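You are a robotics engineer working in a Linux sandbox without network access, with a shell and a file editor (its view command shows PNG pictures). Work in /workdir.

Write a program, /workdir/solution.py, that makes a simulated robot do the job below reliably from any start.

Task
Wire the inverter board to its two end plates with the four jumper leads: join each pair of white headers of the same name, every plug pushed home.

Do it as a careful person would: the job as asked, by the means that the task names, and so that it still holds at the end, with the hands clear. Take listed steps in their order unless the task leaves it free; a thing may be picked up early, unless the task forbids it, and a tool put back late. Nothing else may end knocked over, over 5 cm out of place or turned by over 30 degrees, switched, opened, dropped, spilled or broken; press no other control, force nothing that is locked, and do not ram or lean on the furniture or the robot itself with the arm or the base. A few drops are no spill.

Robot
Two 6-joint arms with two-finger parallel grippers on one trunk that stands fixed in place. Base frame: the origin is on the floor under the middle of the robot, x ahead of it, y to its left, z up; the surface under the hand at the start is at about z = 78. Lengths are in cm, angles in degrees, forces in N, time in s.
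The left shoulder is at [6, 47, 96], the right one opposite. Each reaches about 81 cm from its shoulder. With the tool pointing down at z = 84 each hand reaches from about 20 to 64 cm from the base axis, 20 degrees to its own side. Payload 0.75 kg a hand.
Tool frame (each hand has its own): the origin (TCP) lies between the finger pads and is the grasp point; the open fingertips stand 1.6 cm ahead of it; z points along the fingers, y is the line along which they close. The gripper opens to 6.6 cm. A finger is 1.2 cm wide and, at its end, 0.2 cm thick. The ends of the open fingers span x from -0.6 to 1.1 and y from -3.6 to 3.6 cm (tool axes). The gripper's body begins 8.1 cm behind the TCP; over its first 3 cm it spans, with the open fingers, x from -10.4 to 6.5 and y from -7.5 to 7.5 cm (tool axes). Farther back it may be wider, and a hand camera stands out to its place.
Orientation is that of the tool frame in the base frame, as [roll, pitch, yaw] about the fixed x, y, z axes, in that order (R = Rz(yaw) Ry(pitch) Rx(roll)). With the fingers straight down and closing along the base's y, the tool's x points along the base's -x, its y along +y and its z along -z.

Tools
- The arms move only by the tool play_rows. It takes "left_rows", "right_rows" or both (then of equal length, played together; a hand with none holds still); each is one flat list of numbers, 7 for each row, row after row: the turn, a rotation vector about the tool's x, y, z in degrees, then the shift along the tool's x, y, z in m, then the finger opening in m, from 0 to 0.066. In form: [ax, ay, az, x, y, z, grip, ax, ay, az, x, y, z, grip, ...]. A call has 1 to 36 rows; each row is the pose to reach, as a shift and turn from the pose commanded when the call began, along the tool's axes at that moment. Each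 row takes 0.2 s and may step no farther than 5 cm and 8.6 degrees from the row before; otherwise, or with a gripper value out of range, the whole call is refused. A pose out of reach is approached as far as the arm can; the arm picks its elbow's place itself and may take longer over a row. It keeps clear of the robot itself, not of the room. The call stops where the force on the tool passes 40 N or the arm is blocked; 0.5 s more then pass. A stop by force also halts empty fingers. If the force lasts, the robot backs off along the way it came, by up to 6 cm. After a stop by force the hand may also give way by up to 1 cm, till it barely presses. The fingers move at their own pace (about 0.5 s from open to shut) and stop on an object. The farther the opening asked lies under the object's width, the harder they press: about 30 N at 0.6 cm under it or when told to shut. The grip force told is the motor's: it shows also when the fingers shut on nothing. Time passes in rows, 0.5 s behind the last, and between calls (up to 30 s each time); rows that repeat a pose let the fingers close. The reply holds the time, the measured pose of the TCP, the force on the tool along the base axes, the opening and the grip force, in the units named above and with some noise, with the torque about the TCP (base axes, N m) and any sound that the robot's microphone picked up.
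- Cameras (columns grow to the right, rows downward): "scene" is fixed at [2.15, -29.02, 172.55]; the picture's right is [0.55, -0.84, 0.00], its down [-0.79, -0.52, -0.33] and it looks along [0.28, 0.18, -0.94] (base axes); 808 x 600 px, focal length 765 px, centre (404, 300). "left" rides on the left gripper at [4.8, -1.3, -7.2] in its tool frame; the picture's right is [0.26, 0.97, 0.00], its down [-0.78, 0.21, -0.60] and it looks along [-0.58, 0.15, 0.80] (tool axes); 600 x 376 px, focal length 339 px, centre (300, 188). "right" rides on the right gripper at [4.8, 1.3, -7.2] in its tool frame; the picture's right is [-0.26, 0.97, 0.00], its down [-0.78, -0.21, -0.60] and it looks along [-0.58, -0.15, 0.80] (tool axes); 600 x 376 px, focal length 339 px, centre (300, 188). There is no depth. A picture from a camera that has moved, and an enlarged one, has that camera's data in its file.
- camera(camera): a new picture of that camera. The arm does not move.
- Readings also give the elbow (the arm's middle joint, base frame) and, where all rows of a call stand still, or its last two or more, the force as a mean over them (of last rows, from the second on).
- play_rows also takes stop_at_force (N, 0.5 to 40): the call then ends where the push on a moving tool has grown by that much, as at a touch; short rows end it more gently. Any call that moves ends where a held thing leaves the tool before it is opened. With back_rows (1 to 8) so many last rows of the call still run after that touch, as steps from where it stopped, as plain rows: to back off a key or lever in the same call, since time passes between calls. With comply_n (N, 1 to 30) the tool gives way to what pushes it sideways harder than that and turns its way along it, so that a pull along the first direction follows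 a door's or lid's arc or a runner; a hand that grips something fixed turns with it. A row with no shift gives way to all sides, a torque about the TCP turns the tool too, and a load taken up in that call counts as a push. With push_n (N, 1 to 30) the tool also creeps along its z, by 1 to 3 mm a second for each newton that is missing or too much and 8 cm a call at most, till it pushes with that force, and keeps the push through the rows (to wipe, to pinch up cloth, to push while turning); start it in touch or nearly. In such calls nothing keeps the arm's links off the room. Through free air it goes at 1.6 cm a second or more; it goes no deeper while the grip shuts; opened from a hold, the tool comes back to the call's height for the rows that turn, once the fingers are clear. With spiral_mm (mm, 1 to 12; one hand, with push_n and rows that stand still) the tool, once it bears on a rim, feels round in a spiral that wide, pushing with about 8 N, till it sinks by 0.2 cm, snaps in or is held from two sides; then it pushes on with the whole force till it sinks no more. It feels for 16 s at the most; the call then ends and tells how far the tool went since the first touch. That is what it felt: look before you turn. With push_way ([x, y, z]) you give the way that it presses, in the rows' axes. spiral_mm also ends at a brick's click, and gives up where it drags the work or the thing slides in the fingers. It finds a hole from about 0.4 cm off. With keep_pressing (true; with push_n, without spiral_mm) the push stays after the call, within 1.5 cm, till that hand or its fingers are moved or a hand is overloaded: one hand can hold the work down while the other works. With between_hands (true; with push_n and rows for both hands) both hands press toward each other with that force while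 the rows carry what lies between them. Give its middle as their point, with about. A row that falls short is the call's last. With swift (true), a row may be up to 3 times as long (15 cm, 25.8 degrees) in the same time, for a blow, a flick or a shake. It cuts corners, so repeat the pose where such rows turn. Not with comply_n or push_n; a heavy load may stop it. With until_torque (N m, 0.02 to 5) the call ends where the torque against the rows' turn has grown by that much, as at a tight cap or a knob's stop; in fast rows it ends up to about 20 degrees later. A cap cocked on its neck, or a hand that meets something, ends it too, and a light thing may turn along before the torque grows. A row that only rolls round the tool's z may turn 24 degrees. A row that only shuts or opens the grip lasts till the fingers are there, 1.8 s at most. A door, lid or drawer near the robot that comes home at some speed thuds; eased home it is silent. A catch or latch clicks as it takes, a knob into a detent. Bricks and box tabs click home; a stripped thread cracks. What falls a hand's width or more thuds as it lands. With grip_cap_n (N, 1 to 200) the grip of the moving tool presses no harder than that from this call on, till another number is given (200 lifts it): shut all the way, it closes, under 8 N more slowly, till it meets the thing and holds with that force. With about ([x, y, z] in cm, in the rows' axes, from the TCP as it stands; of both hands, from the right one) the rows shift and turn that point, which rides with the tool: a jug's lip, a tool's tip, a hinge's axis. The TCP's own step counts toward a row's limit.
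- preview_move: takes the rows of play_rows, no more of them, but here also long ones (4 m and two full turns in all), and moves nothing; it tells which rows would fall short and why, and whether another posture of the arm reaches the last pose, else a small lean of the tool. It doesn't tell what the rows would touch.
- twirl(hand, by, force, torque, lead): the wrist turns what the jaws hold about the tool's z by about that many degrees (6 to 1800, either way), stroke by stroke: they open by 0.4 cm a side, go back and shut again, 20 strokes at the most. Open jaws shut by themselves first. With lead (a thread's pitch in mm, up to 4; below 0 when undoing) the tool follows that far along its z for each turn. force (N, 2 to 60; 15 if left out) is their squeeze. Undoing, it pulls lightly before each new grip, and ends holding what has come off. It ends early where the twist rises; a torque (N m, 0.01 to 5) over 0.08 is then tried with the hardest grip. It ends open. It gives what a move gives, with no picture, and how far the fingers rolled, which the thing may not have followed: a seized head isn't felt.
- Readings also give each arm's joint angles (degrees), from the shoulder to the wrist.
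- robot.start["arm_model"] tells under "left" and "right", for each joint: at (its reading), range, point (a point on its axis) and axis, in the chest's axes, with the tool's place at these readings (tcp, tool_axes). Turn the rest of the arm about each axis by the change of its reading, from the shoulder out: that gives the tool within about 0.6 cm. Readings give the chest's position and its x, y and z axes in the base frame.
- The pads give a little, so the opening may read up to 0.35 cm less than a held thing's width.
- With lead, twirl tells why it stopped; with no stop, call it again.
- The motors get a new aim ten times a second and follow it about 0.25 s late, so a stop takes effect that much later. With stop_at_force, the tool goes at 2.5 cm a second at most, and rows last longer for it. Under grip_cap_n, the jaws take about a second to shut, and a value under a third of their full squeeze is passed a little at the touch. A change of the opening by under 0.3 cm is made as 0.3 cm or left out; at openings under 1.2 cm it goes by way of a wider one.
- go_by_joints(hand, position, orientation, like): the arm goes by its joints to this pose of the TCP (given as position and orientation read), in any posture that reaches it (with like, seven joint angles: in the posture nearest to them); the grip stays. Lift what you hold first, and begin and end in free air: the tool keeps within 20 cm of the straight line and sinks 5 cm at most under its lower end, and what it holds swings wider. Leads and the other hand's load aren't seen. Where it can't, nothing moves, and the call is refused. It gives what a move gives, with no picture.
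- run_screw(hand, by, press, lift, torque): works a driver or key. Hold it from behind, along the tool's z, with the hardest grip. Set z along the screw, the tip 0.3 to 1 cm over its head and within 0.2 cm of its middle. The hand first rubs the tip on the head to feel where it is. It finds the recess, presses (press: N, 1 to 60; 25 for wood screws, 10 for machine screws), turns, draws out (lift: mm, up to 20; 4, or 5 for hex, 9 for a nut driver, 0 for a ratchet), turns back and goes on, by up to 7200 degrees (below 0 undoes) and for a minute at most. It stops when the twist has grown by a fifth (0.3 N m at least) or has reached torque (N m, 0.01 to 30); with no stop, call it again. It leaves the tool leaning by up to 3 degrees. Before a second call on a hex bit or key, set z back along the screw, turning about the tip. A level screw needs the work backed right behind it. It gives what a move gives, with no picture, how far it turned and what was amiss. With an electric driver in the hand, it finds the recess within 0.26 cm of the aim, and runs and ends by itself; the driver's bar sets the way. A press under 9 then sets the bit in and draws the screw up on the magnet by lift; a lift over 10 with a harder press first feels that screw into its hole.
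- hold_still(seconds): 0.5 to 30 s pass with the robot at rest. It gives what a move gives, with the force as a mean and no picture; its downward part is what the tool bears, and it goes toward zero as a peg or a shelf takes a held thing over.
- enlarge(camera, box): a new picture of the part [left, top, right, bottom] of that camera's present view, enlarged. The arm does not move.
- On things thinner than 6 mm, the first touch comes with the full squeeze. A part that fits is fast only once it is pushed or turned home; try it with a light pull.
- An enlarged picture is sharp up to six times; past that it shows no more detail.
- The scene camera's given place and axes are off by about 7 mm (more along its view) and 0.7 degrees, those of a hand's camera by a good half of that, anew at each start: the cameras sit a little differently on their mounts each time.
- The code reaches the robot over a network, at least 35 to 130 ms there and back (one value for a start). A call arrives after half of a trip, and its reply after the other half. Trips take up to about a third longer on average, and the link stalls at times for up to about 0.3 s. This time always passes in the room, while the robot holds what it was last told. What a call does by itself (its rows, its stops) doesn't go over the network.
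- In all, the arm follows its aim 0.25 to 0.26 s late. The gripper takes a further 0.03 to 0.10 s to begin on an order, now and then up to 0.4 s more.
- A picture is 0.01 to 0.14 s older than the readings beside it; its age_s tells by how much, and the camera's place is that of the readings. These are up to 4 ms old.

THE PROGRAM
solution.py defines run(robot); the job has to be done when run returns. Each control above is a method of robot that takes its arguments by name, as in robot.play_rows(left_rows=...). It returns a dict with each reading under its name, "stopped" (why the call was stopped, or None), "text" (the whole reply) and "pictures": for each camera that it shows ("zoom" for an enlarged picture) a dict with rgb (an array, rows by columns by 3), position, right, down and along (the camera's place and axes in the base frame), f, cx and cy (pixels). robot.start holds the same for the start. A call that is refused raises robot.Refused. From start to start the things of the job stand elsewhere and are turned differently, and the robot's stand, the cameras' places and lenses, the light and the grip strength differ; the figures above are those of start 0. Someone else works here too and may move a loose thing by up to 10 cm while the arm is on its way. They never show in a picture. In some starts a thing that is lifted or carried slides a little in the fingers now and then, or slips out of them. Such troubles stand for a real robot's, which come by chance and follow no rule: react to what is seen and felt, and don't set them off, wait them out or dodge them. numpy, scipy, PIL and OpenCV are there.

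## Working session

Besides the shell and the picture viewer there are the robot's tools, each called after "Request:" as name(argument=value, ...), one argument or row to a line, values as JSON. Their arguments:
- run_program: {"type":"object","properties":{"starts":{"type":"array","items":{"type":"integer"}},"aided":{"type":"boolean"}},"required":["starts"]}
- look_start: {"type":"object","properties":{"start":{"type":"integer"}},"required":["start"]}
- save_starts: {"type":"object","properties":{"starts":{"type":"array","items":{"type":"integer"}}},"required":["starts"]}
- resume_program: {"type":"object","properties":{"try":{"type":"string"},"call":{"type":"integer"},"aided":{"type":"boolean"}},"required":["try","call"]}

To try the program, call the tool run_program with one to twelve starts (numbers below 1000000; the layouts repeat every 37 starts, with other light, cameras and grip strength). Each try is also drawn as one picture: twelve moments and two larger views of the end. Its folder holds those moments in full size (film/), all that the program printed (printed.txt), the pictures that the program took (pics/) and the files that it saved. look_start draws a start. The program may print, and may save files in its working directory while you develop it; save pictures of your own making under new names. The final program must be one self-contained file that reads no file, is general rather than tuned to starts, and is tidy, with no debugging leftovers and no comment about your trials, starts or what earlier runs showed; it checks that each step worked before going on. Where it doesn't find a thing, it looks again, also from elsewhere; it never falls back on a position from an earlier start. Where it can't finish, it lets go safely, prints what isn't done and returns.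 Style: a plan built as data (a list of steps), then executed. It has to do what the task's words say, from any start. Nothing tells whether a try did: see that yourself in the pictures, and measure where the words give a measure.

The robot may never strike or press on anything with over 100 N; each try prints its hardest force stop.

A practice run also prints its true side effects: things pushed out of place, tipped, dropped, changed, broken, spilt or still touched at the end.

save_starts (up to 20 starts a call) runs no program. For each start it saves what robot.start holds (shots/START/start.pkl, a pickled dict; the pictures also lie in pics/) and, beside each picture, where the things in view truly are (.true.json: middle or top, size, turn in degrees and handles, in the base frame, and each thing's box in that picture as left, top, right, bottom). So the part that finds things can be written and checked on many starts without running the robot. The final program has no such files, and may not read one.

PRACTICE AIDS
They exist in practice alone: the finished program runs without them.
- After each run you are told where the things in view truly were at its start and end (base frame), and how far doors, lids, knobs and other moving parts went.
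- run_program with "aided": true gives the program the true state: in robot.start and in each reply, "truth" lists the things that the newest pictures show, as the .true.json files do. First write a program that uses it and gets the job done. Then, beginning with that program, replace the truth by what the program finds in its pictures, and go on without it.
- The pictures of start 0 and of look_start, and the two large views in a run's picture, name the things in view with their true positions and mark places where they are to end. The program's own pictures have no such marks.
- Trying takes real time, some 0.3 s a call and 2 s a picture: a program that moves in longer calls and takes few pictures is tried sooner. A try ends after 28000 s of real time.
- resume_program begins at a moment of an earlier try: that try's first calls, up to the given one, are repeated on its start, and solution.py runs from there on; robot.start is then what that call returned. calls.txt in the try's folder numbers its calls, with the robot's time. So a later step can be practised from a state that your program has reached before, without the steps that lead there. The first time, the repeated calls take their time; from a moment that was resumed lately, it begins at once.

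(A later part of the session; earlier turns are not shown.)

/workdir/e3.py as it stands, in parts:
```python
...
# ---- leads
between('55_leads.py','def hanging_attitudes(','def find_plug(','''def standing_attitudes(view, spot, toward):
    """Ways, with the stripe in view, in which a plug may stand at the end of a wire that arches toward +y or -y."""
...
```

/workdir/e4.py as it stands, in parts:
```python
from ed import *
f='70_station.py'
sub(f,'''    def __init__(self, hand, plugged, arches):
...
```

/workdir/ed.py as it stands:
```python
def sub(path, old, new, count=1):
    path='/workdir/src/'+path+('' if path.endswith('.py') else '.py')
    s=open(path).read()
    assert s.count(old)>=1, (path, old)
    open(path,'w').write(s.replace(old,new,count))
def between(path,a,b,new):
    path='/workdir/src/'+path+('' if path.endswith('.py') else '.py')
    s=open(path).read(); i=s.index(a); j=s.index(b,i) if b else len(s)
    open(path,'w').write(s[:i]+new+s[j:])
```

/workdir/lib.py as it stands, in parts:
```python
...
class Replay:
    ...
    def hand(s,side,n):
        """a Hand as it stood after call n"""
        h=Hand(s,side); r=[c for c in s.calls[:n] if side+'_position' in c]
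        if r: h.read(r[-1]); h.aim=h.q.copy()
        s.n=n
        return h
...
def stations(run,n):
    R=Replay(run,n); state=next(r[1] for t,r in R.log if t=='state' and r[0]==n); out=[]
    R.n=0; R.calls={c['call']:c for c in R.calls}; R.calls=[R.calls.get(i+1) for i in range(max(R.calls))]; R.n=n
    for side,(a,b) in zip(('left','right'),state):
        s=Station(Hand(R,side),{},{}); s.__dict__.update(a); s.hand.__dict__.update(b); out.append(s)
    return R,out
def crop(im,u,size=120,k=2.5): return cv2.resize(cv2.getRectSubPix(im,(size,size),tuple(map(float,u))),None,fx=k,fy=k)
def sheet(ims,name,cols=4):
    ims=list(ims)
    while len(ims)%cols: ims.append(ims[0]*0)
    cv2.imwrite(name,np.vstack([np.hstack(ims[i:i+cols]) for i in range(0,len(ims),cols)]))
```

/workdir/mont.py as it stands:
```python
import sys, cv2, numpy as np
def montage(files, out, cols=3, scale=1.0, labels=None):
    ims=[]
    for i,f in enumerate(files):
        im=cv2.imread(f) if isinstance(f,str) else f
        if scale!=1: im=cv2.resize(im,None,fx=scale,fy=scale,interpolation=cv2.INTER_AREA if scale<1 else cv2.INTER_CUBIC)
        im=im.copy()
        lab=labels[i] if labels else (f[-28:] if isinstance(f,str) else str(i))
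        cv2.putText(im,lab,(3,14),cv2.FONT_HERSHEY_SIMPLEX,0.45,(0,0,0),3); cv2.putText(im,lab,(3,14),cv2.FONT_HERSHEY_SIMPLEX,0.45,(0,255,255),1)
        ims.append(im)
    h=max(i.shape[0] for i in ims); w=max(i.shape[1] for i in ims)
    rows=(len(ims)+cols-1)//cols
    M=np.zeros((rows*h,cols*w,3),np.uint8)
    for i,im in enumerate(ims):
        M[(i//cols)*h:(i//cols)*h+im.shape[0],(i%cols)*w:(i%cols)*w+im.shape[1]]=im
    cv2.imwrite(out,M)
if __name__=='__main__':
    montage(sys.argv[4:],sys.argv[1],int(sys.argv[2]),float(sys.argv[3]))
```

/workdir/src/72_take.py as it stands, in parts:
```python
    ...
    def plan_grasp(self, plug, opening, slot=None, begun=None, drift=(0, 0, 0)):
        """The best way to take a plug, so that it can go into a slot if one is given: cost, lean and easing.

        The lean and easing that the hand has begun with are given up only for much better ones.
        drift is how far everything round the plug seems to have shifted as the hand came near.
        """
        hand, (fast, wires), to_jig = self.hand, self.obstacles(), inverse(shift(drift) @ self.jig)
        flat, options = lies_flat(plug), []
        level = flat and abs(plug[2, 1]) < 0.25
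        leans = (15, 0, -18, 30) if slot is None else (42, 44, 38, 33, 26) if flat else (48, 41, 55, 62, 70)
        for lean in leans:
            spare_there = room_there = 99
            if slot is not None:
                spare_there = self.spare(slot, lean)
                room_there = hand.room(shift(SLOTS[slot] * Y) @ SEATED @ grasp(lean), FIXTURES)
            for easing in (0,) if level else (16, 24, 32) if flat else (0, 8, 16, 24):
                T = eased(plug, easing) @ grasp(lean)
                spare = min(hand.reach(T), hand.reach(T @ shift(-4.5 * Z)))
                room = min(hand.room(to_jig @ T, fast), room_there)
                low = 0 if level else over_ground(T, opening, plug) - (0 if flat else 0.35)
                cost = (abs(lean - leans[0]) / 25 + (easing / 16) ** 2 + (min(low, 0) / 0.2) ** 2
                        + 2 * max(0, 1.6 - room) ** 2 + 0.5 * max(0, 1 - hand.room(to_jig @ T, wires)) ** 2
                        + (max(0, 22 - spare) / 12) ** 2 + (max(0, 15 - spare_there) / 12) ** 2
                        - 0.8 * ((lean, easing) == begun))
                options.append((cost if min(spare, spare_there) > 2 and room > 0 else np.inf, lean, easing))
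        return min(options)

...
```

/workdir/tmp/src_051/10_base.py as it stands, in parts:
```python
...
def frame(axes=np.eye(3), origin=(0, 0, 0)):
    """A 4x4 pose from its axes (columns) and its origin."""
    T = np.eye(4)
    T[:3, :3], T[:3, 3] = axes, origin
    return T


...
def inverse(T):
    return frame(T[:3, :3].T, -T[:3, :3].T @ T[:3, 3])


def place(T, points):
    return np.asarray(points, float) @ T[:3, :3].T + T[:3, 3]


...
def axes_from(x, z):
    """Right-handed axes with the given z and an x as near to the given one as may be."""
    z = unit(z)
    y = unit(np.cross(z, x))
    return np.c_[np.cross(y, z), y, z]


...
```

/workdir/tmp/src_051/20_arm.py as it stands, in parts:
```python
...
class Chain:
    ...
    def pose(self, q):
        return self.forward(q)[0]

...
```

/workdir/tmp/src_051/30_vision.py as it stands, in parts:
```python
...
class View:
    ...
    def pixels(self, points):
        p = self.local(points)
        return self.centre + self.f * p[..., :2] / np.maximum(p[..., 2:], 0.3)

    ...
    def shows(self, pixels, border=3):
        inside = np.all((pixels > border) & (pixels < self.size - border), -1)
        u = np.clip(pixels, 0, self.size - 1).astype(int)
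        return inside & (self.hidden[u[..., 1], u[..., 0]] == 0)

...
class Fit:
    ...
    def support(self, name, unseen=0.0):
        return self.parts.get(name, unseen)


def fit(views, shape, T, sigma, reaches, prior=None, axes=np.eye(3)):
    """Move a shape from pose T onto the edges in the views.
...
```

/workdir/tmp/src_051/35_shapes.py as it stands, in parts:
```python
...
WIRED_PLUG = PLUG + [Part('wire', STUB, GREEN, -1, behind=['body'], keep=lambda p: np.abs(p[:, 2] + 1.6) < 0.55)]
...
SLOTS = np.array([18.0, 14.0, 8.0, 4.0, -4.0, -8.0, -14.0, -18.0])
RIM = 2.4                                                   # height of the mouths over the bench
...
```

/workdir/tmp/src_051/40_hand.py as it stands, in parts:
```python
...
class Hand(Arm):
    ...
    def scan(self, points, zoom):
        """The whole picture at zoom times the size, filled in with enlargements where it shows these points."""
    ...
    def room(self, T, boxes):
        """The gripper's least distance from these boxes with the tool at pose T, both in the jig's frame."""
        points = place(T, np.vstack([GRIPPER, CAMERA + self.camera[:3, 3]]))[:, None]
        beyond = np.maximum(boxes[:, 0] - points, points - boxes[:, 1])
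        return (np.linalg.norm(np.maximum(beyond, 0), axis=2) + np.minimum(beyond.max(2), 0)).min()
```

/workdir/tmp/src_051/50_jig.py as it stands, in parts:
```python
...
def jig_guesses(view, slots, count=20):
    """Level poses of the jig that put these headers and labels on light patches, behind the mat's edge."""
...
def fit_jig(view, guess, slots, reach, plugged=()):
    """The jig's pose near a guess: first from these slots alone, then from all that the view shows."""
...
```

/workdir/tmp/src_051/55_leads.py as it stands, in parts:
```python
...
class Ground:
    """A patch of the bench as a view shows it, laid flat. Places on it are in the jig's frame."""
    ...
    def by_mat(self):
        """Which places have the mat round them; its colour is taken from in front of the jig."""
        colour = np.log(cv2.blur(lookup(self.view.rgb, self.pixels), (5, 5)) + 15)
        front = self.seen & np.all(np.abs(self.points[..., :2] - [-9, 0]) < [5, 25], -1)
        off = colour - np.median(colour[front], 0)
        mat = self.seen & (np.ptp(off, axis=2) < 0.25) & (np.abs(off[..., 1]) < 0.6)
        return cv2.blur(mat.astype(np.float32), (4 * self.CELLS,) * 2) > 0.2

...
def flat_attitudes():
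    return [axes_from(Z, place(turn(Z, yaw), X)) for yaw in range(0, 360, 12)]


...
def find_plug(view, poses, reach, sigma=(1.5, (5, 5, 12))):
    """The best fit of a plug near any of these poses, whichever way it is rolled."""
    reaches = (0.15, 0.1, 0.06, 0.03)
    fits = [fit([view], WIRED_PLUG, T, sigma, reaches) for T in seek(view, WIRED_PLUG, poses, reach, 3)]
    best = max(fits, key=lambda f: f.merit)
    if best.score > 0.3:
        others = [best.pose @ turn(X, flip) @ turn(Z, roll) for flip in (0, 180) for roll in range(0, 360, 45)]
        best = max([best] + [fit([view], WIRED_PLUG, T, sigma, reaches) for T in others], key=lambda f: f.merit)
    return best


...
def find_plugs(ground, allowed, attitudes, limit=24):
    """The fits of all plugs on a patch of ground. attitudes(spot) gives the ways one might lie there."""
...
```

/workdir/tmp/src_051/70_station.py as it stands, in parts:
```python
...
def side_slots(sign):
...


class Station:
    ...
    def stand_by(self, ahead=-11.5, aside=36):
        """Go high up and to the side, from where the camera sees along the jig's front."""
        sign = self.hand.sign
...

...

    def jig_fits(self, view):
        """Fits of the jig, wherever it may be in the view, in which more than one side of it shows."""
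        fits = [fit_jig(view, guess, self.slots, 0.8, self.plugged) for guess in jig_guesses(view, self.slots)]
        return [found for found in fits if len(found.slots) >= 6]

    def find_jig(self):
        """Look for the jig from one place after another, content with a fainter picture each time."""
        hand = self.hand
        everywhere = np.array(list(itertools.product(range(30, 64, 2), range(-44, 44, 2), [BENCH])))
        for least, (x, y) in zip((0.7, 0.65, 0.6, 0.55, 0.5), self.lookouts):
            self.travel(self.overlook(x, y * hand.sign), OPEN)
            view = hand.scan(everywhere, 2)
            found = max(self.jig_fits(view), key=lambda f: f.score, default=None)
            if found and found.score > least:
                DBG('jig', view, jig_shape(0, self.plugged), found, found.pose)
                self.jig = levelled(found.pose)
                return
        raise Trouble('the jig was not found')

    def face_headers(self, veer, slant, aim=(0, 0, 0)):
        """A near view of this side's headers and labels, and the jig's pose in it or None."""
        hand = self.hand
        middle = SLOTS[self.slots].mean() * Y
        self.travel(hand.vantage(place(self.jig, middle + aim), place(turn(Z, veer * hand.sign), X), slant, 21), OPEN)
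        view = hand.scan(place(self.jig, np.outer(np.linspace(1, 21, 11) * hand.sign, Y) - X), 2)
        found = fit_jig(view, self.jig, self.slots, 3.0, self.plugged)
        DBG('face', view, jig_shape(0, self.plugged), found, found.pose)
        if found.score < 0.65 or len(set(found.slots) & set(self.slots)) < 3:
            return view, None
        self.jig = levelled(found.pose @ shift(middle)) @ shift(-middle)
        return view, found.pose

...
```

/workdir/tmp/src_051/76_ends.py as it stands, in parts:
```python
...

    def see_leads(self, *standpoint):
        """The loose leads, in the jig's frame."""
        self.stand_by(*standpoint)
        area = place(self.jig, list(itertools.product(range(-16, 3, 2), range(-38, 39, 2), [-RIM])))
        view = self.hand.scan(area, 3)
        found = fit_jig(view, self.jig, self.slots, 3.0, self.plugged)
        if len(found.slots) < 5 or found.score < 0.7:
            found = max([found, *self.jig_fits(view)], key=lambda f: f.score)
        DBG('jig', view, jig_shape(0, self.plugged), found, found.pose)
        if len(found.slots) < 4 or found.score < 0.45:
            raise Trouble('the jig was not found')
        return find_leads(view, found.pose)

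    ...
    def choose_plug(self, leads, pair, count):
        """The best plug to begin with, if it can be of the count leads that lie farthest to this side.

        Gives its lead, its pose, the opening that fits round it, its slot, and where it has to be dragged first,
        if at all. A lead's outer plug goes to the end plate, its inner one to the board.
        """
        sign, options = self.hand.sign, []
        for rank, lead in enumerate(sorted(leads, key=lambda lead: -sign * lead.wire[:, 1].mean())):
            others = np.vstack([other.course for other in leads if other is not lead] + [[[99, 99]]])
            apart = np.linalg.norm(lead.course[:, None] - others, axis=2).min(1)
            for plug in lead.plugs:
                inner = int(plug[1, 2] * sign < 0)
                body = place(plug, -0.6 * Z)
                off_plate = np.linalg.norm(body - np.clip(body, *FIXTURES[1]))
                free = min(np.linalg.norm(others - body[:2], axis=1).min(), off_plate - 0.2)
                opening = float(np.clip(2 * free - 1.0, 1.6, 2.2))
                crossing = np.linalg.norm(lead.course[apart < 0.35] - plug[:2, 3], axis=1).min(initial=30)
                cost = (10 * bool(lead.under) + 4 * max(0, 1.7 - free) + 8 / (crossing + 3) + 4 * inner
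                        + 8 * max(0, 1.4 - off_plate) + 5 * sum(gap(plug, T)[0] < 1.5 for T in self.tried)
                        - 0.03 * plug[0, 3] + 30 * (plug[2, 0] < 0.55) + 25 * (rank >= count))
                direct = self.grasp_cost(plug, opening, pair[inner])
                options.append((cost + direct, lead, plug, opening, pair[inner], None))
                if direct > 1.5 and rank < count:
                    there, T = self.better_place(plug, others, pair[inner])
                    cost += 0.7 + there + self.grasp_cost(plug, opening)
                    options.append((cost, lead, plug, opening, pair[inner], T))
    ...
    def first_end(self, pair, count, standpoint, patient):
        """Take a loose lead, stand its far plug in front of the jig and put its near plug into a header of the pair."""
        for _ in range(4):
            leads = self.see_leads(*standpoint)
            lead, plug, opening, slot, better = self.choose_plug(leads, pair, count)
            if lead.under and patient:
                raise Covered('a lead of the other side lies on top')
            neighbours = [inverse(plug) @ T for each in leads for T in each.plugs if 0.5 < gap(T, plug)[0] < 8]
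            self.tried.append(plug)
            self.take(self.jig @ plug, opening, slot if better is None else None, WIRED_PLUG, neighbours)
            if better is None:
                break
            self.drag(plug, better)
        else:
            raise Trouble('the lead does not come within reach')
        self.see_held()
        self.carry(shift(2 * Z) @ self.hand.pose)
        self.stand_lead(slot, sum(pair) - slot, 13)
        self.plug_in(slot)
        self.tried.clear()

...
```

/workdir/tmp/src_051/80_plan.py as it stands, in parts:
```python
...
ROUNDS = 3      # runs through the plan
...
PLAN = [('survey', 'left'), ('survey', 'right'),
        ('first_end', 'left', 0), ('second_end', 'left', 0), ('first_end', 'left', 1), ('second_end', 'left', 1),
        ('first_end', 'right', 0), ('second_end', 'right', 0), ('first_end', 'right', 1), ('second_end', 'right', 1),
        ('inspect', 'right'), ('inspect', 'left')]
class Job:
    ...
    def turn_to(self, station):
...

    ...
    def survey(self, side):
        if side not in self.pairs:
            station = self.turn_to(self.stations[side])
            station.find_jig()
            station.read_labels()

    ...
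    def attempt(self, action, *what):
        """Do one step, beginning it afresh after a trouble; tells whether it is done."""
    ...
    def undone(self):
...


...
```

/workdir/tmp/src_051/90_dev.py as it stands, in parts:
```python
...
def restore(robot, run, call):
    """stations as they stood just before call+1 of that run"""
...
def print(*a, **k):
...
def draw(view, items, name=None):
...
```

View /workdir/runs/052_start61/dbg_030_leads.jpg

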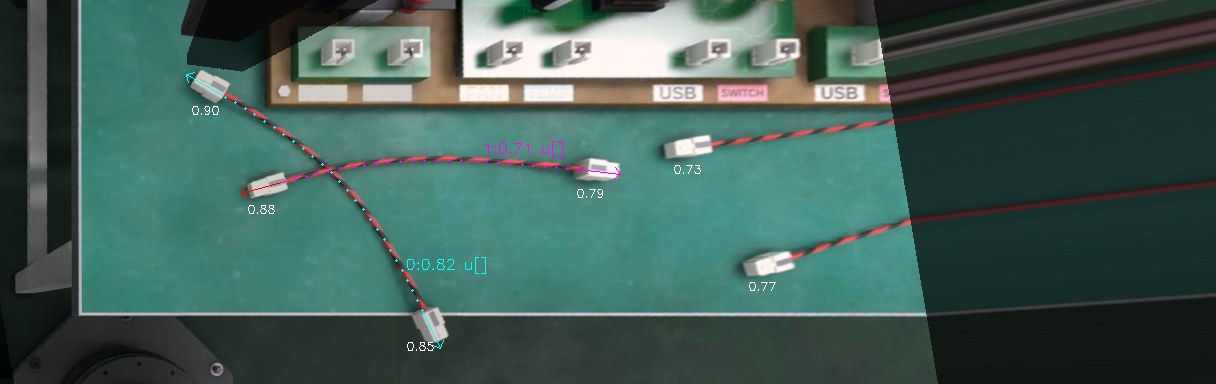

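```bash
cd /workdir && cat > tmp/a1.py <<'E'
from lib import *
import lib
R,(L,S)=stations('052_start61',23)
log=R.log
calls=[c for c in R.calls if c]
print([(c['call'],c['name']) for c in calls if 20<c['call']<32])
n=next(c['call'] for c in calls if c['call']>22 and c['name']=='camera')-1
R,(L,S)=stations('052_start61',n)
area = place(L.jig, list(itertools.product(range(-16, 3, 2), range(-38, 39, 2), [-RIM])))
view=L.hand.scan(area,3)
found = fit_jig(view, L.jig, L.slots, 3.0, L.plugged); jig=found.pose
ground = Ground(view, jig, (-24, 10), (-44, 44), 0.3)
off_jig = (ground.points[..., 0] < -3.0) | (np.abs(ground.points[..., 1]) > 21)
fits = find_plugs(ground, off_jig & ground.by_mat(), lambda spot: flat_attitudes())
ims=[]
for f in fits:
    T=inverse(jig)@f.pose
    print(T[:3,3],'key',T[:3,0],'tip',T[:3,2],round(f.score,2),round(f.merit,2),f.support('stripe'))
    if abs(T[1,3]-21.4)<1:
        ims.append(crop(draw(view,[(WIRED_PLUG,f.pose)]),view.pixels(f.pose[:3,3]),160,2.5))
        flat=frame(axes_from(Z,f.pose[:3,2]),f.pose[:3,3])
        g=fit([view],WIRED_PLUG,flat,(1.5,(5,5,12)),(0.15,0.1,0.06,0.03))
        T=inverse(jig)@g.pose
        print('   flat',T[:3,3],'key',T[:3,0],'tip',T[:3,2],round(g.score,2),round(g.merit,2),g.support('stripe'))
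        ims.append(crop(draw(view,[(WIRED_PLUG,g.pose)]),view.pixels(f.pose[:3,3]),160,2.5))
        ims.append(crop(draw(view,[]),view.pixels(f.pose[:3,3]),160,2.5))
sheet(ims,'tmp/m.png',3)
E
PYTHONPATH=.:$PYTHONPATH python3 tmp/a1.py; cat src/30_vision.py
```

```text
[(21, 'enlarge'), (22, 'enlarge'), (23, 'play_rows'), (24, 'play_rows'), (25, 'camera'), (26, 'enlarge'), (27, 'enlarge'), (28, 'enlarge'), (29, 'enlarge'), (30, 'enlarge'), (31, 'play_rows')]
[-16.31  11.56  -1.51] key [-0.03 -0.    1.  ] tip [-0.9  -0.44 -0.03] 0.85 43 1.0
[-1.51 25.   -1.86] key [0.03 0.03 1.  ] tip [ 0.5   0.86 -0.04] 0.87 54 0.875
[-12.56  -9.86  -2.  ] key [0.01 0.   1.  ] tip [-0.26  0.96  0.  ] 0.77 19 0.8333333333333334
[-6.73  0.9  -1.9 ] key [ 0.02 -0.02  1.  ] tip [-0.11 -0.99 -0.02] 0.79 25 1.0
[-5.2  -5.26 -2.31] key [0.02 0.01 1.  ] tip [-0.14  0.99 -0.  ] 0.71 14 0.8333333333333334
[-7.68 21.33 -2.03] key [-0.    0.06  1.  ] tip [-0.27  0.96 -0.06] 0.8 33 0.8571428571428571
   flat [-7.68 21.32 -2.06] key [-0.    0.07  1.  ] tip [-0.27  0.96 -0.07] 0.75 26 0.8571428571428571


# ---------------------------------------------------------------- fitting shapes to pictures

WHITE, BRIGHT, GREEN = 0, 1, 2      # channels: the least and the greatest of the three colours, and green
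BORDER = 150                        # the farthest that an outline is slid, in pixels


class View:
    """A picture with its camera. What is found in it is in the base frame as that hand reads it."""

    def __init__(self, picture):
        self.rgb = np.asarray(picture['rgb'], np.float32)
        axes = np.array([picture['right'], picture['down'], picture['along']], float).T
        self.pose = frame(Rotation.from_matrix(axes).as_matrix(), picture['position'])
        self.eye = self.pose[:3, 3]
        self.f = float(picture['f'])
        self.centre = np.array([picture['cx'], picture['cy']], float)
        self.size = np.array(self.rgb.shape[1::-1])
        smooth = cv2.GaussianBlur(self.rgb, (0, 0), 0.7)
        self.channels = [smooth.min(2), smooth.max(2), smooth[..., 1].copy()]
        self.hidden = np.zeros(self.rgb.shape[:2], np.uint8)
        self.slopes = {}

    def local(self, points):
        return (np.asarray(points, float) - self.eye) @ self.pose[:3, :3]

    def pixels(self, points):
        p = self.local(points)
        return self.centre + self.f * p[..., :2] / np.maximum(p[..., 2:], 0.3)

    def rays(self, pixels):
        flat = (np.asarray(pixels, float) - self.centre) / self.f
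        return unit(np.concatenate([flat, np.ones_like(flat[..., :1])], -1)) @ self.pose[:3, :3].T

    def on_level(self, pixels, height):
        rays = self.rays(pixels)
        return self.eye + rays * (height - self.eye[2]) / np.minimum(rays[..., 2:], -1e-3)

    def scale(self, point):
        """Pixels per cm at a point."""
        return self.f / max(self.local(point)[2], 0.3)

    def hide(self, corners, margin=3):
        """Mark the part of the picture that a convex body covers."""
        hull = cv2.convexHull(np.clip(self.pixels(corners), -2e4, 2e4).astype(np.int32))
        cv2.fillConvexPoly(self.hidden, hull, 1)
        cv2.polylines(self.hidden, [hull], True, 1, 2 * margin)

    def shows(self, pixels, border=3):
        inside = np.all((pixels > border) & (pixels < self.size - border), -1)
        u = np.clip(pixels, 0, self.size - 1).astype(int)
        return inside & (self.hidden[u[..., 1], u[..., 0]] == 0)

    def slope(self, channel, blur):
        """The channel's gradient, squashed to a length under one, with an empty border."""
        if (channel, blur) not in self.slopes:
            image = cv2.GaussianBlur(self.channels[channel], (0, 0), blur)
            g = np.dstack([cv2.Sobel(image, -1, 1, 0, scale=1 / 8), cv2.Sobel(image, -1, 0, 1, scale=1 / 8)])
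            g /= np.linalg.norm(g, axis=2, keepdims=True) + 8 / blur
            g[self.hidden > 0] = 0
            self.slopes[channel, blur] = np.pad(g, ((BORDER, BORDER), (BORDER, BORDER), (0, 0)))
        return self.slopes[channel, blur]


def lookup(image, pixels):
    u = (pixels - 0.5).astype(np.float32)
    return cv2.remap(image, u[..., 0], u[..., 1], cv2.INTER_LINEAR, borderMode=cv2.BORDER_REPLICATE)


class Part:
    """A convex piece of a shape, lighter (sign 1) or darker (-1) than what lies round it."""

    def __init__(self, name, corners, channel=WHITE, sign=1, facing=None, behind=(), keep=None):
        self.name, self.corners = name, np.array(corners, float)
        self.channel, self.sign, self.facing, self.behind, self.keep = channel, sign, facing, behind, keep


def moved(shape, T, tag):
    """A copy of a shape at pose T, with its parts' names tagged."""
    return [Part((tag, part.name), place(T, part.corners), part.channel, part.sign,
                 None if part.facing is None else T[:3, :3] @ part.facing, [(tag, name) for name in part.behind])
            for part in shape]


def block(x, y, z, bevel=0.0):
    """Corners of a box with bevelled edges, given its three ranges."""
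    corners = []
    for ends in itertools.product((0, 1), repeat=3):
        corner = np.array([span[end] for span, end in zip((x, y, z), ends)], float)
        inward = bevel * (1 - 2 * np.array(ends))
        corners += [corner + inward * (1 - axis) for axis in np.eye(3)] if bevel else [corner]
    return np.array(corners)


def outside(hull, pixels, margin):
    """Which pixels lie farther than margin outside a convex polygon."""
    edges = np.roll(hull, -1, 0) - hull
    normals = edges[:, ::-1] * [1, -1] / (np.linalg.norm(edges, axis=1, keepdims=True) + 1e-9)
    normals *= np.sign(np.sum(normals * (hull - hull.mean(0)), 1, keepdims=True))
    return np.max(np.sum((pixels[:, None] - hull) * normals, 2), 1) > margin


class Outline:
    """Points on the edges that a shape at pose T shows in a view, with their light-to-dark normals."""

    def __init__(self, view, shape, T, spacing=4.0):
        hulls, rows = {}, [np.zeros((0, 7))]
        for part in shape:
            world = place(T, part.corners)
            flat = view.pixels(world)
            if view.local(world)[:, 2].min() < 1.5 or (flat.max(0) < 0).any() or (flat.min(0) > view.size).any():
                continue
            if part.facing is not None and unit(view.eye - world[0]) @ T[:3, :3] @ part.facing < 0.12:
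                continue
            order = cv2.convexHull(flat.astype(np.float32), returnPoints=False).ravel()
            hulls[part.name] = part.corners[order], flat[order]
        for index, part in enumerate(shape):
            if part.name not in hulls:
                continue
            corners, flat = hulls[part.name]
            along = np.roll(flat, -1, 0) - flat
            lengths = np.linalg.norm(along, axis=1)
            counts = np.where(lengths > 4, np.clip(lengths // spacing, 1, 60), 0).astype(int)
            edge = np.repeat(np.arange(len(flat)), counts)
            if not len(edge):
                continue
            share = np.concatenate([(np.arange(n) + 0.75) / (n + 0.5) for n in counts])[:, None]
            points = corners[edge] + share * (np.roll(corners, -1, 0) - corners)[edge]
            normals = along[edge, ::-1] * [1, -1] / lengths[edge, None]
            normals *= part.sign * np.sign(np.sum(normals * (flat[edge] - flat.mean(0)), 1, keepdims=True))
            pixels = view.pixels(place(T, points))
            good = view.shows(pixels)
            for name in part.behind:
                if name in hulls:
                    good &= outside(hulls[name][1], pixels, 1.5)
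            if part.keep:
                good &= part.keep(points)
            rows.append(np.c_[points, normals, np.full((len(edge), 2), [part.channel, index])][good])
        table = np.vstack(rows)
        self.view, self.points, self.normals = view, table[:, :3], table[:, 3:5]
        self.channel, self.part = table[:, 5].astype(int), table[:, 6].astype(int)
        self.pixels = view.pixels(place(T, self.points))

    def measure(self, reach):
        """For each point, how far along its normal the picture's edge lies (nan where there is none)."""
        if not len(self.points):
            return np.zeros(0)
        steps = np.arange(-reach - 1.5, reach + 1.51, 0.5)
        line = self.pixels[:, None] + self.normals[:, None] * steps[:, None]
        side = self.normals[:, None, ::-1] * [1, -1]
        profile = np.zeros(line.shape[:2])
        for channel in np.unique(self.channel):
            rows = self.channel == channel
            profile[rows] = sum(lookup(self.view.channels[channel], line[rows] + k * side[rows]) for k in (-1.5, 0, 1.5)) / 3
        drop, steps = (profile[:, :-4] - profile[:, 4:]) / 2, steps[2:-2]
        before, here, after = drop[:, :-2], drop[:, 1:-1], drop[:, 2:]
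        merit = np.where((here >= before) & (here > after) & (here > 2.0), np.sqrt(np.abs(here)), 0)
        merit = merit * np.exp(-0.5 * (steps[1:-1] / reach) ** 2)
        best = np.arange(len(drop)), merit.argmax(1)
        fine = 0.25 * (before[best] - after[best]) / np.minimum(before[best] - 2 * here[best] + after[best], -1e-6)
        return np.where(merit[best] > 0, steps[1:-1][best[1]] + fine, np.nan)

    def slide(self, reach, blur):
        """The shift in the picture that best lays the outline on edges, and how well (0 to 1)."""
        reach = int(reach)
        total = np.zeros((2 * reach + 1, 2 * reach + 1), np.float32)
        for channel in np.unique(self.channel):
            slope = self.view.slope(channel, blur)
            rows = self.channel == channel
            for (u, v), normal in zip(self.pixels[rows].astype(int) + BORDER - reach, self.normals[rows].astype(np.float32)):
                total += np.maximum(-slope[v:v + 2 * reach + 1, u:u + 2 * reach + 1] @ normal, 0) ** 2
        v, u = np.unravel_index(total.argmax(), total.shape)
        return np.array([u - reach, v - reach], float), total[v, u] / (len(self.points) + 10)


class Fit:
    """A pose found by fit(), with the share of each part's outline that lies on edges."""

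    def __init__(self, pose, shape, parts, hits):
        self.pose = pose
        self.score = hits.sum() / (len(hits) + 5)
        self.merit = 3 * hits.sum() - 2 * len(hits)
        self.parts = {shape[i].name: hits[parts == i].mean() for i in np.unique(parts)}

    def support(self, name, unseen=0.0):
        return self.parts.get(name, unseen)


def fit(views, shape, T, sigma, reaches, prior=None, axes=np.eye(3)):
    """Move a shape from pose T onto the edges in the views.

    reaches are the search widths (cm) of the rounds; sigma (cm, degrees; along axes) ties the pose to prior.
    """
    prior = T if prior is None else prior
    sigma = np.r_[np.ones(3) * sigma[0], np.radians(np.ones(3) * sigma[1])]
    tie = np.kron(np.eye(2), axes.T) / sigma[:, None]
    bloom = 0.0     # pixels by which light things spread over their edges
    for reach in reaches:
        seen = []
        for view in views:
            outline = Outline(view, shape, T)
            width = max(2.0, reach * view.scale(T[:3, 3]))
            found = outline.measure(width)
            good = np.isfinite(found)
            edges = outline.pixels[good] + outline.normals[good] * found[good, None]
            seen.append((view, outline.points[good], outline.normals[good], edges, max(0.5, width / 4)))
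        for _ in range(4):
            rows, wants = [np.c_[tie, np.zeros(6)], np.eye(7)[6:] / 0.3], [tie @ offset(T, prior), [-bloom / 0.3]]
            for view, points, normals, edges, noise in seen:
                world = place(T, points)
                p = view.local(world)
                pull = np.c_[normals, -np.sum(normals * p[:, :2], 1) / p[:, 2]] * view.f / p[:, 2:] @ view.pose[:3, :3].T
                miss = np.sum((edges - view.pixels(world)) * normals, 1) - bloom
                weight = 1 / (1 + (miss / noise / 1.5) ** 2) / (2 * noise)
                rows.append(np.c_[pull, np.cross(world - T[:3, 3], pull), np.ones(len(p))] * weight[:, None])
                wants.append(miss * weight)
            A = np.vstack(rows)
            step = np.linalg.solve(A.T @ A, A.T @ np.concatenate(wants))
            T, bloom = nudge(T, step), bloom + step[6]
    outlines = [Outline(view, shape, T) for view in views]
    hits = np.concatenate([np.abs(outline.measure(2.5) - bloom) < 1.0 for outline in outlines])
    return Fit(T, shape, np.concatenate([outline.part for outline in outlines]), hits)


def seek(view, shape, poses, reach, keep=1, blur=1.5):
    """The best few of these poses, each first slid across the view by up to reach cm."""
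    ranked = []
    for T in poses:
        scale = view.scale(T[:3, 3])
        move, merit = Outline(view, shape, T, 4 * blur).slide(min(reach * scale, BORDER), blur)
        ranked.append((merit, shift(view.pose[:3, :2] @ move / scale) @ T))
    return [T for _, T in sorted(ranked, key=lambda entry: -entry[0])[:keep]]
```

View /workdir/tmp/m.png

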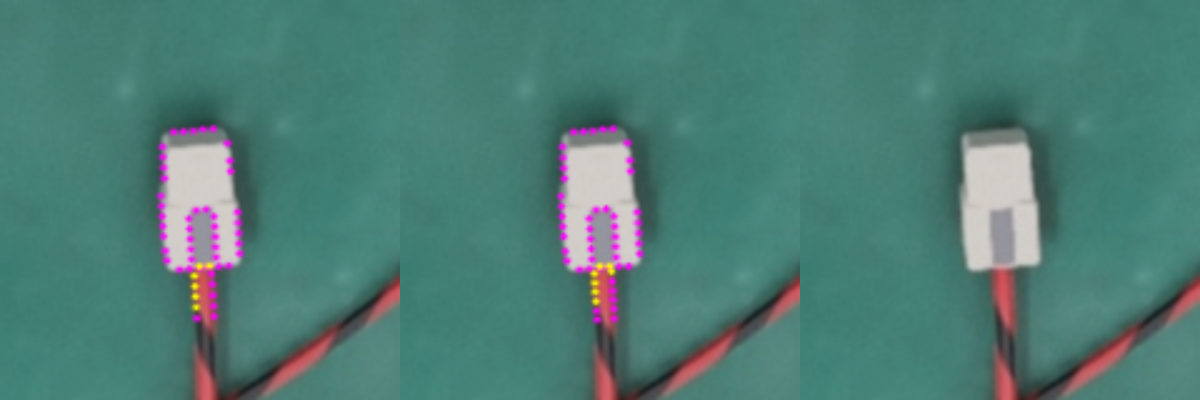

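```bash
cd /workdir && cat > tmp/e.py <<'E'
from ed import *
sub('55_leads','''        best = max([best] + [fit([view], WIRED_PLUG, T, sigma, reaches) for T in others], key=lambda f: f.merit)
''','''        fits = [best] + [fit([view], WIRED_PLUG, T, sigma, reaches) for T in others]
        best = max(fits, key=lambda f: f.merit + 15 * (f.support('stripe') > 0.7))
''')
sub('72_take','''+ 0.5 * max(0, 1 - hand.room(to_jig @ T, wires)) ** 2''','''+ (0.5 + flat) * max(0, 1 - hand.room(to_jig @ T, wires)) ** 2''')
sub('70_station','''    def jig_fits(self, view):
        """Fits of the jig, wherever it may be in the view, in which more than one side of it shows."""
        fits = [fit_jig(view, guess, self.slots, 0.8, self.plugged) for guess in jig_guesses(view, self.slots)]''','''    def jig_fits(self, view, slots):
        """Fits of the jig, wherever it may be in the view, in which more of it shows than these slots."""
        fits = [fit_jig(view, guess, slots, 0.8, self.plugged) for guess in jig_guesses(view, slots)]''')
sub('70_station','max(self.jig_fits(view), key','max(self.jig_fits(view, self.slots), key')
between('76_ends','    def see_leads','        area = place','''    def see_leads(self, slots, ahead, aside):
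        """The loose leads before the side of the jig that has these slots, in the jig's frame."""
        self.stand_by(ahead, aside if slots == self.slots else aside - 22)
''')
sub('76_ends','''found = fit_jig(view, self.jig, self.slots, 3.0, self.plugged)
        if len(found.slots) < 5 or found.score < 0.7:
            found = max([found, *self.jig_fits(view)], key=lambda f: f.score)''','''found = fit_jig(view, self.jig, slots, 3.0, self.plugged)
        if len(found.slots) < 5 or found.score < 0.7:
            found = max([found, *self.jig_fits(view, slots)], key=lambda f: f.score)''')
sub('76_ends','''if it can be of the count leads that lie farthest to this side.''','''if it can be of the count leads that lie farthest to the pair's side.''')
sub('76_ends','sign, options = self.hand.sign, []','sign, options = np.sign(SLOTS[pair[0]]), []')
sub('76_ends','''                inner = int(plug[1, 2] * sign < 0)
''','''                inner, awkward = int(plug[1, 2] * sign < 0), plug[1, 2] * self.hand.sign < 0
''')
sub('76_ends','+ 4 * inner','+ 4 * awkward')
sub('76_ends','leads = self.see_leads(*standpoint)','leads = self.see_leads(side_slots(SLOTS[pair[0]]), *standpoint)')
sub('80_plan','''            station = self.turn_to(self.stations[side])
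            station.first_end(self.pairs''','''            own, other = sorted(self.stations.values(), key=lambda station: station.hand.side != side)
            helped = self.round > 0 and len(self.troubles) == 1 and other.jig is not None
            station = self.turn_to(other if helped else own)
            station.first_end(self.pairs''')
E
PYTHONPATH=. python3 tmp/e.py && cat build.sh; ls tmp/x*.py | head; grep -n "TROUBLE\|seat" runs/052_start61/trace.txt | sed -n 1,30p | cut -c1-120; awk -F'[][]' '$2>=395 && $2<=440' runs/052_start61/trace.txt | cut -c1-200
```

```text
#!/bin/bash
cd /workdir; cat src/[1-8]*.py src/90_dev.py ${1:-exp.py} > solution.py
tmp/x1.py
33:[75] seat 0.95 [ 0.03  0.06  0.01  0.05  0.12 -0.12] 0.02 0.85 [ 76.68 168.86 159.71]
65:[124] seat 0.88 [ 0.05  0.1  -0.11 -0.14  0.09 -0.06] 0.02 0.74 [ 60.1  132.09 128.81]
82:[145] TROUBLE the fingers do not get round the plug
90:[159] TROUBLE the left hand cannot reach [29.6 -2.1 82.4]
107:[181] TROUBLE the fingers do not get round the plug
138:[236] seat 0.96 [ 0.05  0.02 -0.07 -0.04 -0.1   0.1 ] 0.0 0.85 [100.49 210.19 214.95]
163:[274] seat 0.80 [-0.01  0.07  0.   -0.21  0.13 -0.1 ] 0.03 0.69 [ 82.66 179.66 171.78]
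203:[349] seat 0.95 [ 0.09  0.01 -0.09 -0.   -0.35  0.2 ] 0.01 0.8 [ 99.79 210.31 211.54]
234:[389] seat 0.95 [-0.02  0.09  0.02 -0.17 -0.35  0.15] 0.06 0.62 [ 83.69 178.97 168.6 ]
236:[395] seat 0.96 [-0.02 -0.02  0.   -0.13 -0.28  0.04] 0.0 0.59 [110.1  227.59 225.92]
237:[396] seat 0.95 [-0.01 -0.01 -0.01 -0.09 -0.69 -0.05] 0.04 0.63 [ 94.56 200.19 201.01]
238:[397] seat 0.95 [-0.01 -0.   -0.   -0.07 -0.39 -0.09] 0.01 0.64 [ 97.84 195.2  198.9 ]
239:[398] seat 0.95 [-0.12  0.05  0.1  -0.15 -0.72 -0.16] 0.02 0.72 [ 82.94 175.45 173.96]
244:[406] TROUBLE no loose lead was found within reach
252:[413] TROUBLE the left hand cannot reach [29.5 -2.1 82.5]
260:[428] TROUBLE the plug is out of reach
262:[439] seat 0.96 [ 0.04  0.01 -0.06 -0.25 -0.31 -0.02] 0.01 0.59 [109.63 226.93 226.61]
263:[440] seat 0.95 [-0.   -0.   -0.   -0.11 -0.73 -0.02] 0.04 0.61 [103.1  213.72 215.42]
264:[441] seat 0.95 [-0.17  0.05  0.18 -0.42 -0.85 -0.45] 0.01 0.74 [103.88 210.96 209.69]
265:[442] seat 0.94 [-0.17  0.09  0.18 -0.31 -0.8  -0.22] 0.02 0.72 [ 92.33 192.24 190.34]
270:[448] TROUBLE no loose lead was found within reach
278:[459] TROUBLE the plug is out of reach
295:[484] TROUBLE the fingers do not get round the plug
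297:[494] seat 0.91 [-0.12 -0.05  0.11  0.18 -0.49  0.25] 0.0 0.65 [102.3  215.7  213.47]
298:[495] seat 0.94 [-0.01 -0.   -0.02 -0.15 -0.76 -0.05] 0.05 0.6 [104.03 217.18 218.86]
299:[496] seat 0.95 [-0.02  0.01  0.    0.06 -0.44 -0.02] 0.01 0.61 [109.25 223.68 223.1 ]
300:[497] seat 0.94 [-0.17  0.09  0.18 -0.27 -0.67 -0.23] 0.02 0.72 [ 95.71 198.9  197.14]
[395] seat 0.96 [-0.02 -0.02  0.   -0.13 -0.28  0.04] 0.0 0.59 [110.1  227.59 225.92]
[396] seat 0.95 [-0.01 -0.01 -0.01 -0.09 -0.69 -0.05] 0.04 0.63 [ 94.56 200.19 201.01]
[397] seat 0.95 [-0.01 -0.   -0.   -0.07 -0.39 -0.09] 0.01 0.64 [ 97.84 195.2  198.9 ]
[398] seat 0.95 [-0.12  0.05  0.1  -0.15 -0.72 -0.16] 0.02 0.72 [ 82.94 175.45 173.96]
[406] jig 0.82 [40.94 -5.81 80.86  1.07 -0.44  4.34]
[406] leads 2 []
[406] options []
[406] TROUBLE no loose lead was found within reach
[411] jig 0.80 [41.86 -6.26 80.97  0.77 -0.17  4.48]
[411] leads 1 [(array([-12.,  12.]), 1, 0.0, 0)]
[411] options [(11.68, array([-7.82,  2.13]), False)]
[411] grasp 1.97 38 0
[413] plug 0.86 [ 0.23 -0.06 -0.4  -0.97 -0.37 -2.13]
[413] grasp 2.71 42 0
[413] TROUBLE the left hand cannot reach [29.5 -2.1 82.5]
[426] jig 0.92 [40.43 -6.49 80.88  1.03 -0.37  4.33]
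[426] leads 3 [(array([-12.,  12.]), 1, 0.0, 0), (array([  3., -32.]), 1, 0.0, 0)]
[426] options [(16.29, array([-7.82,  1.99]), False)]
[426] grasp 1.57 38 0
[428] plug 0.89 [ 0.23 -0.12 -0.54 -1.05  0.13 -2.09]
[428] grasp inf 26 0
[428] TROUBLE the plug is out of reach
[438] face 0.97 [38.28 -6.52 80.74  3.94  0.75 -0.07]
[439] seat 0.96 [ 0.04  0.01 -0.06 -0.25 -0.31 -0.02] 0.01 0.59 [109.63 226.93 226.61]
[440] seat 0.95 [-0.   -0.   -0.   -0.11 -0.73 -0.02] 0.04 0.61 [103.1  213.72 215.42]
```

```bash
cd /workdir && cat exp.py; cat > tmp/x1.py <<'E'
@dev
def run(robot):
    job = restore(robot, '052_start61', 398)
    job.busy = [job.stations['right']]
    for job.round in range(1, ROUNDS):
        held_up = set()
        for action, side, *number in PLAN:
            if side not in held_up and not job.attempt(action, side, *number):
                held_up.add(side)
        if not job.undone():
            break
    job.turn_to(None)
    print(job.undone())
E
./build.sh tmp/x1.py; grep -n "^39[5-9]\|^40[01]" runs/052_start61/calls.txt | cut -c1-150; cd runs/052_start61 && python3 ../../mont.py /workdir/tmp/m.png 1 1 dbg_406_leads.jpg dbg_411_leads.jpg dbg_426_leads.jpg
```

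```text
run = dev(run)
395:395 457.2 s enlarge
396:396 457.4 s enlarge
397:397 457.6 s enlarge
398:398 457.8 s enlarge
399:399 463.5 s play_rows
400:400 464.9 s play_rows
401:401 465.0 s camera
```

View /workdir/tmp/m.png

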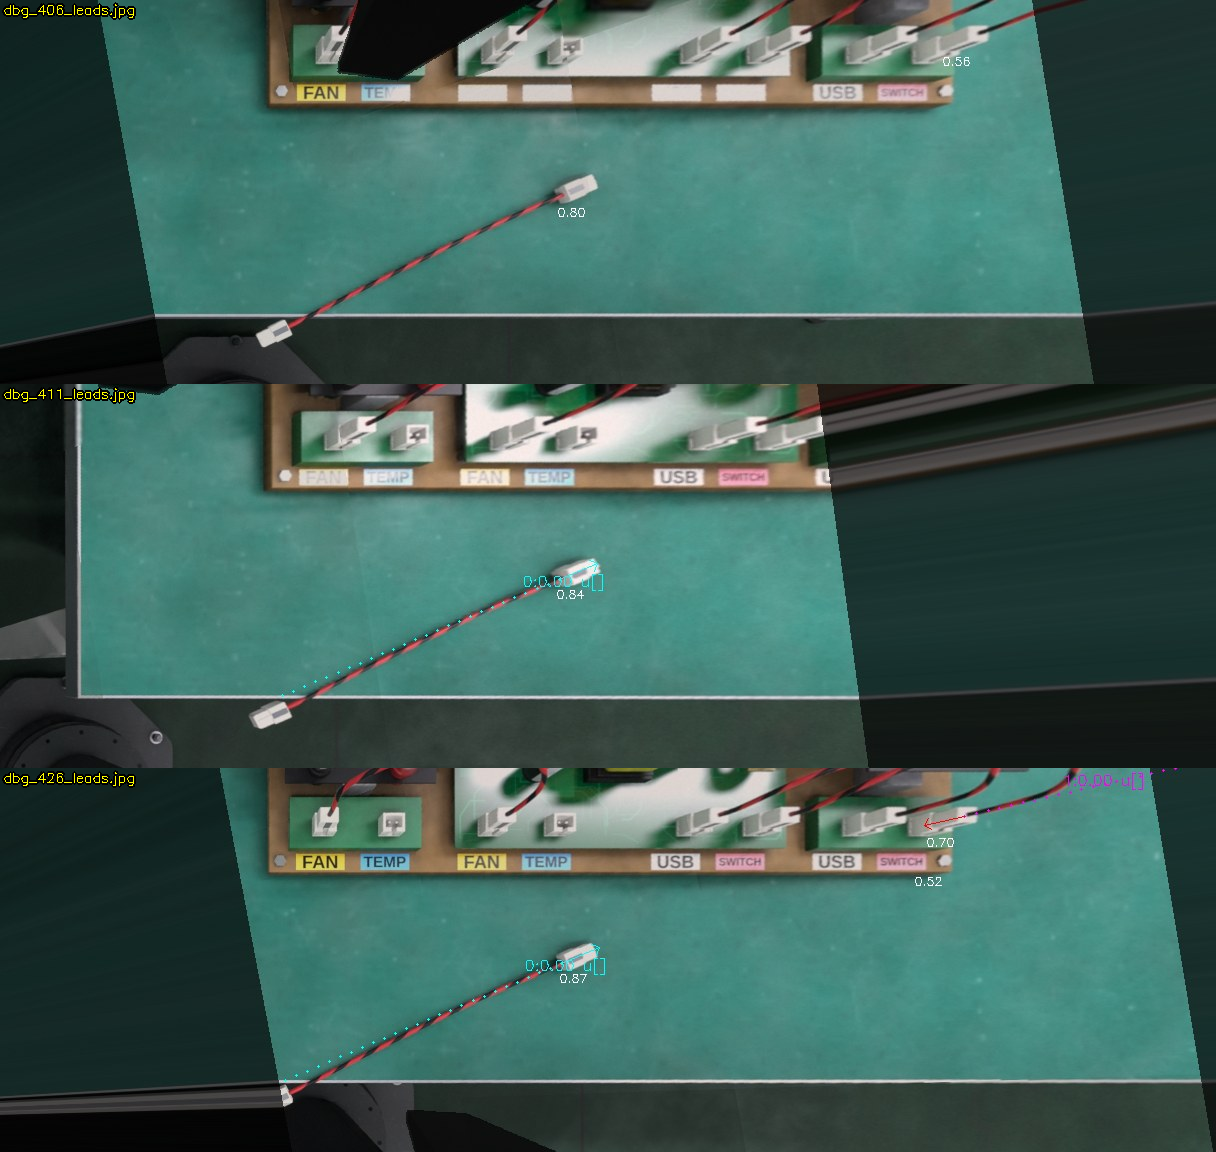

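Request:
resume_program(
  try="052_start61",
  call=398,
)

```text
start 61: the program ran to its end; ended at 807 s after 307 calls; force stops 0; side effects: none; picture: runs/053_start61/film.png
truly, at the start (base frame, cm): jumper lead middle [31.0, 8.9, 78.2]; white jumper plug middle [37.5, 16.9, 78.4], turned 151.0 degrees; white jumper plug middle [22.4, 3.1, 78.4], turned -66.0 degrees; jumper lead middle [29.2, -28.0, 78.2]; white jumper plug middle [26.2, -17.9, 78.4], turned -164.0 degrees; white jumper plug middle [32.1, -38.0, 78.4], turned 16.0 degrees; jumper lead middle [32.5, 3.0, 78.3]; white jumper plug middle [31.1, 13.3, 78.4], turned -165.0 degrees; white jumper plug middle [32.1, -7.4, 78.4], turned -7.0 degrees; jumper lead middle [34.9, -23.4, 78.2]; white jumper plug middle [33.6, -13.0, 78.4], turned -173.0 degrees; white jumper plug middle [36.3, -33.8, 78.4], turned 7.0 degrees; wiring chart middle [53.1, 1.5, 84.2], turned -90.0 degrees; fan plate of the leaning inverter of the left stac middle [61.4, 6.1, 79.8], turned -90.0 degrees; ink pad middle [59.0, 18.8, 78.8], turned -90.0 degrees; fan rotor of the leaning inverter of the left stac middle [62.7, 6.1, 80.4], turned to 0.0 degrees (shut 0.0, open 360.0)
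truly, at the end (base frame, cm): jumper lead middle [39.5, 4.9, 85.6]; white jumper plug middle [38.8, 10.0, 80.7], turned -90.0 degrees; white jumper plug middle [38.8, 0.0, 80.7], turned -89.0 degrees; jumper lead middle [39.5, -20.9, 85.5]; white jumper plug middle [38.8, -16.0, 80.7], turned -90.0 degrees; white jumper plug middle [38.8, -26.0, 80.7], turned -90.0 degrees; jumper lead middle [39.3, 1.0, 85.6]; white jumper plug middle [38.8, 6.0, 80.7], turned -89.0 degrees; white jumper plug middle [38.8, -4.0, 80.7], turned -90.0 degrees; jumper lead middle [39.3, -16.9, 85.6]; white jumper plug middle [38.8, -12.0, 80.7], turned -90.0 degrees; white jumper plug middle [38.8, -22.0, 80.7], turned -91.0 degrees; ink pad middle [59.0, 18.8, 78.8], turned -90.0 degrees; red rocker switch of the inverter in work middle [61.8, -33.3, 79.8], turned to -11.0 degrees (shut -11.0, open 11.0); wiring chart middle [53.1, 1.5, 84.2], turned -90.0 degrees
truly, parts that move: fan rotor of the leaning inverter of the left stac turns from 0 (shut) to 360 (open) degrees: 0 at the start, 0 to 0 on the way, 0 at the end; red rocker switch of the inverter in work turns from -11 (shut) to 11 (open) degrees: -11 at the start, -11 to -11 on the way, -11 at the end; fan rotor of the flat inverter of the left stack turns from 0 (shut) to 360 (open) degrees: 0 at the start, 0 to 0 on the way, 0 at the end
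first_end ('left', 1): the fingers do not get round the plug
first_end ('left', 1): no loose lead was found within reach
first_end ('left', 1): no loose lead was found within reach
first_end ('left', 1): the left hand cannot reach [29.5 -2.2 82.5]
first_end ('left', 1): no loose lead was found within reach
```

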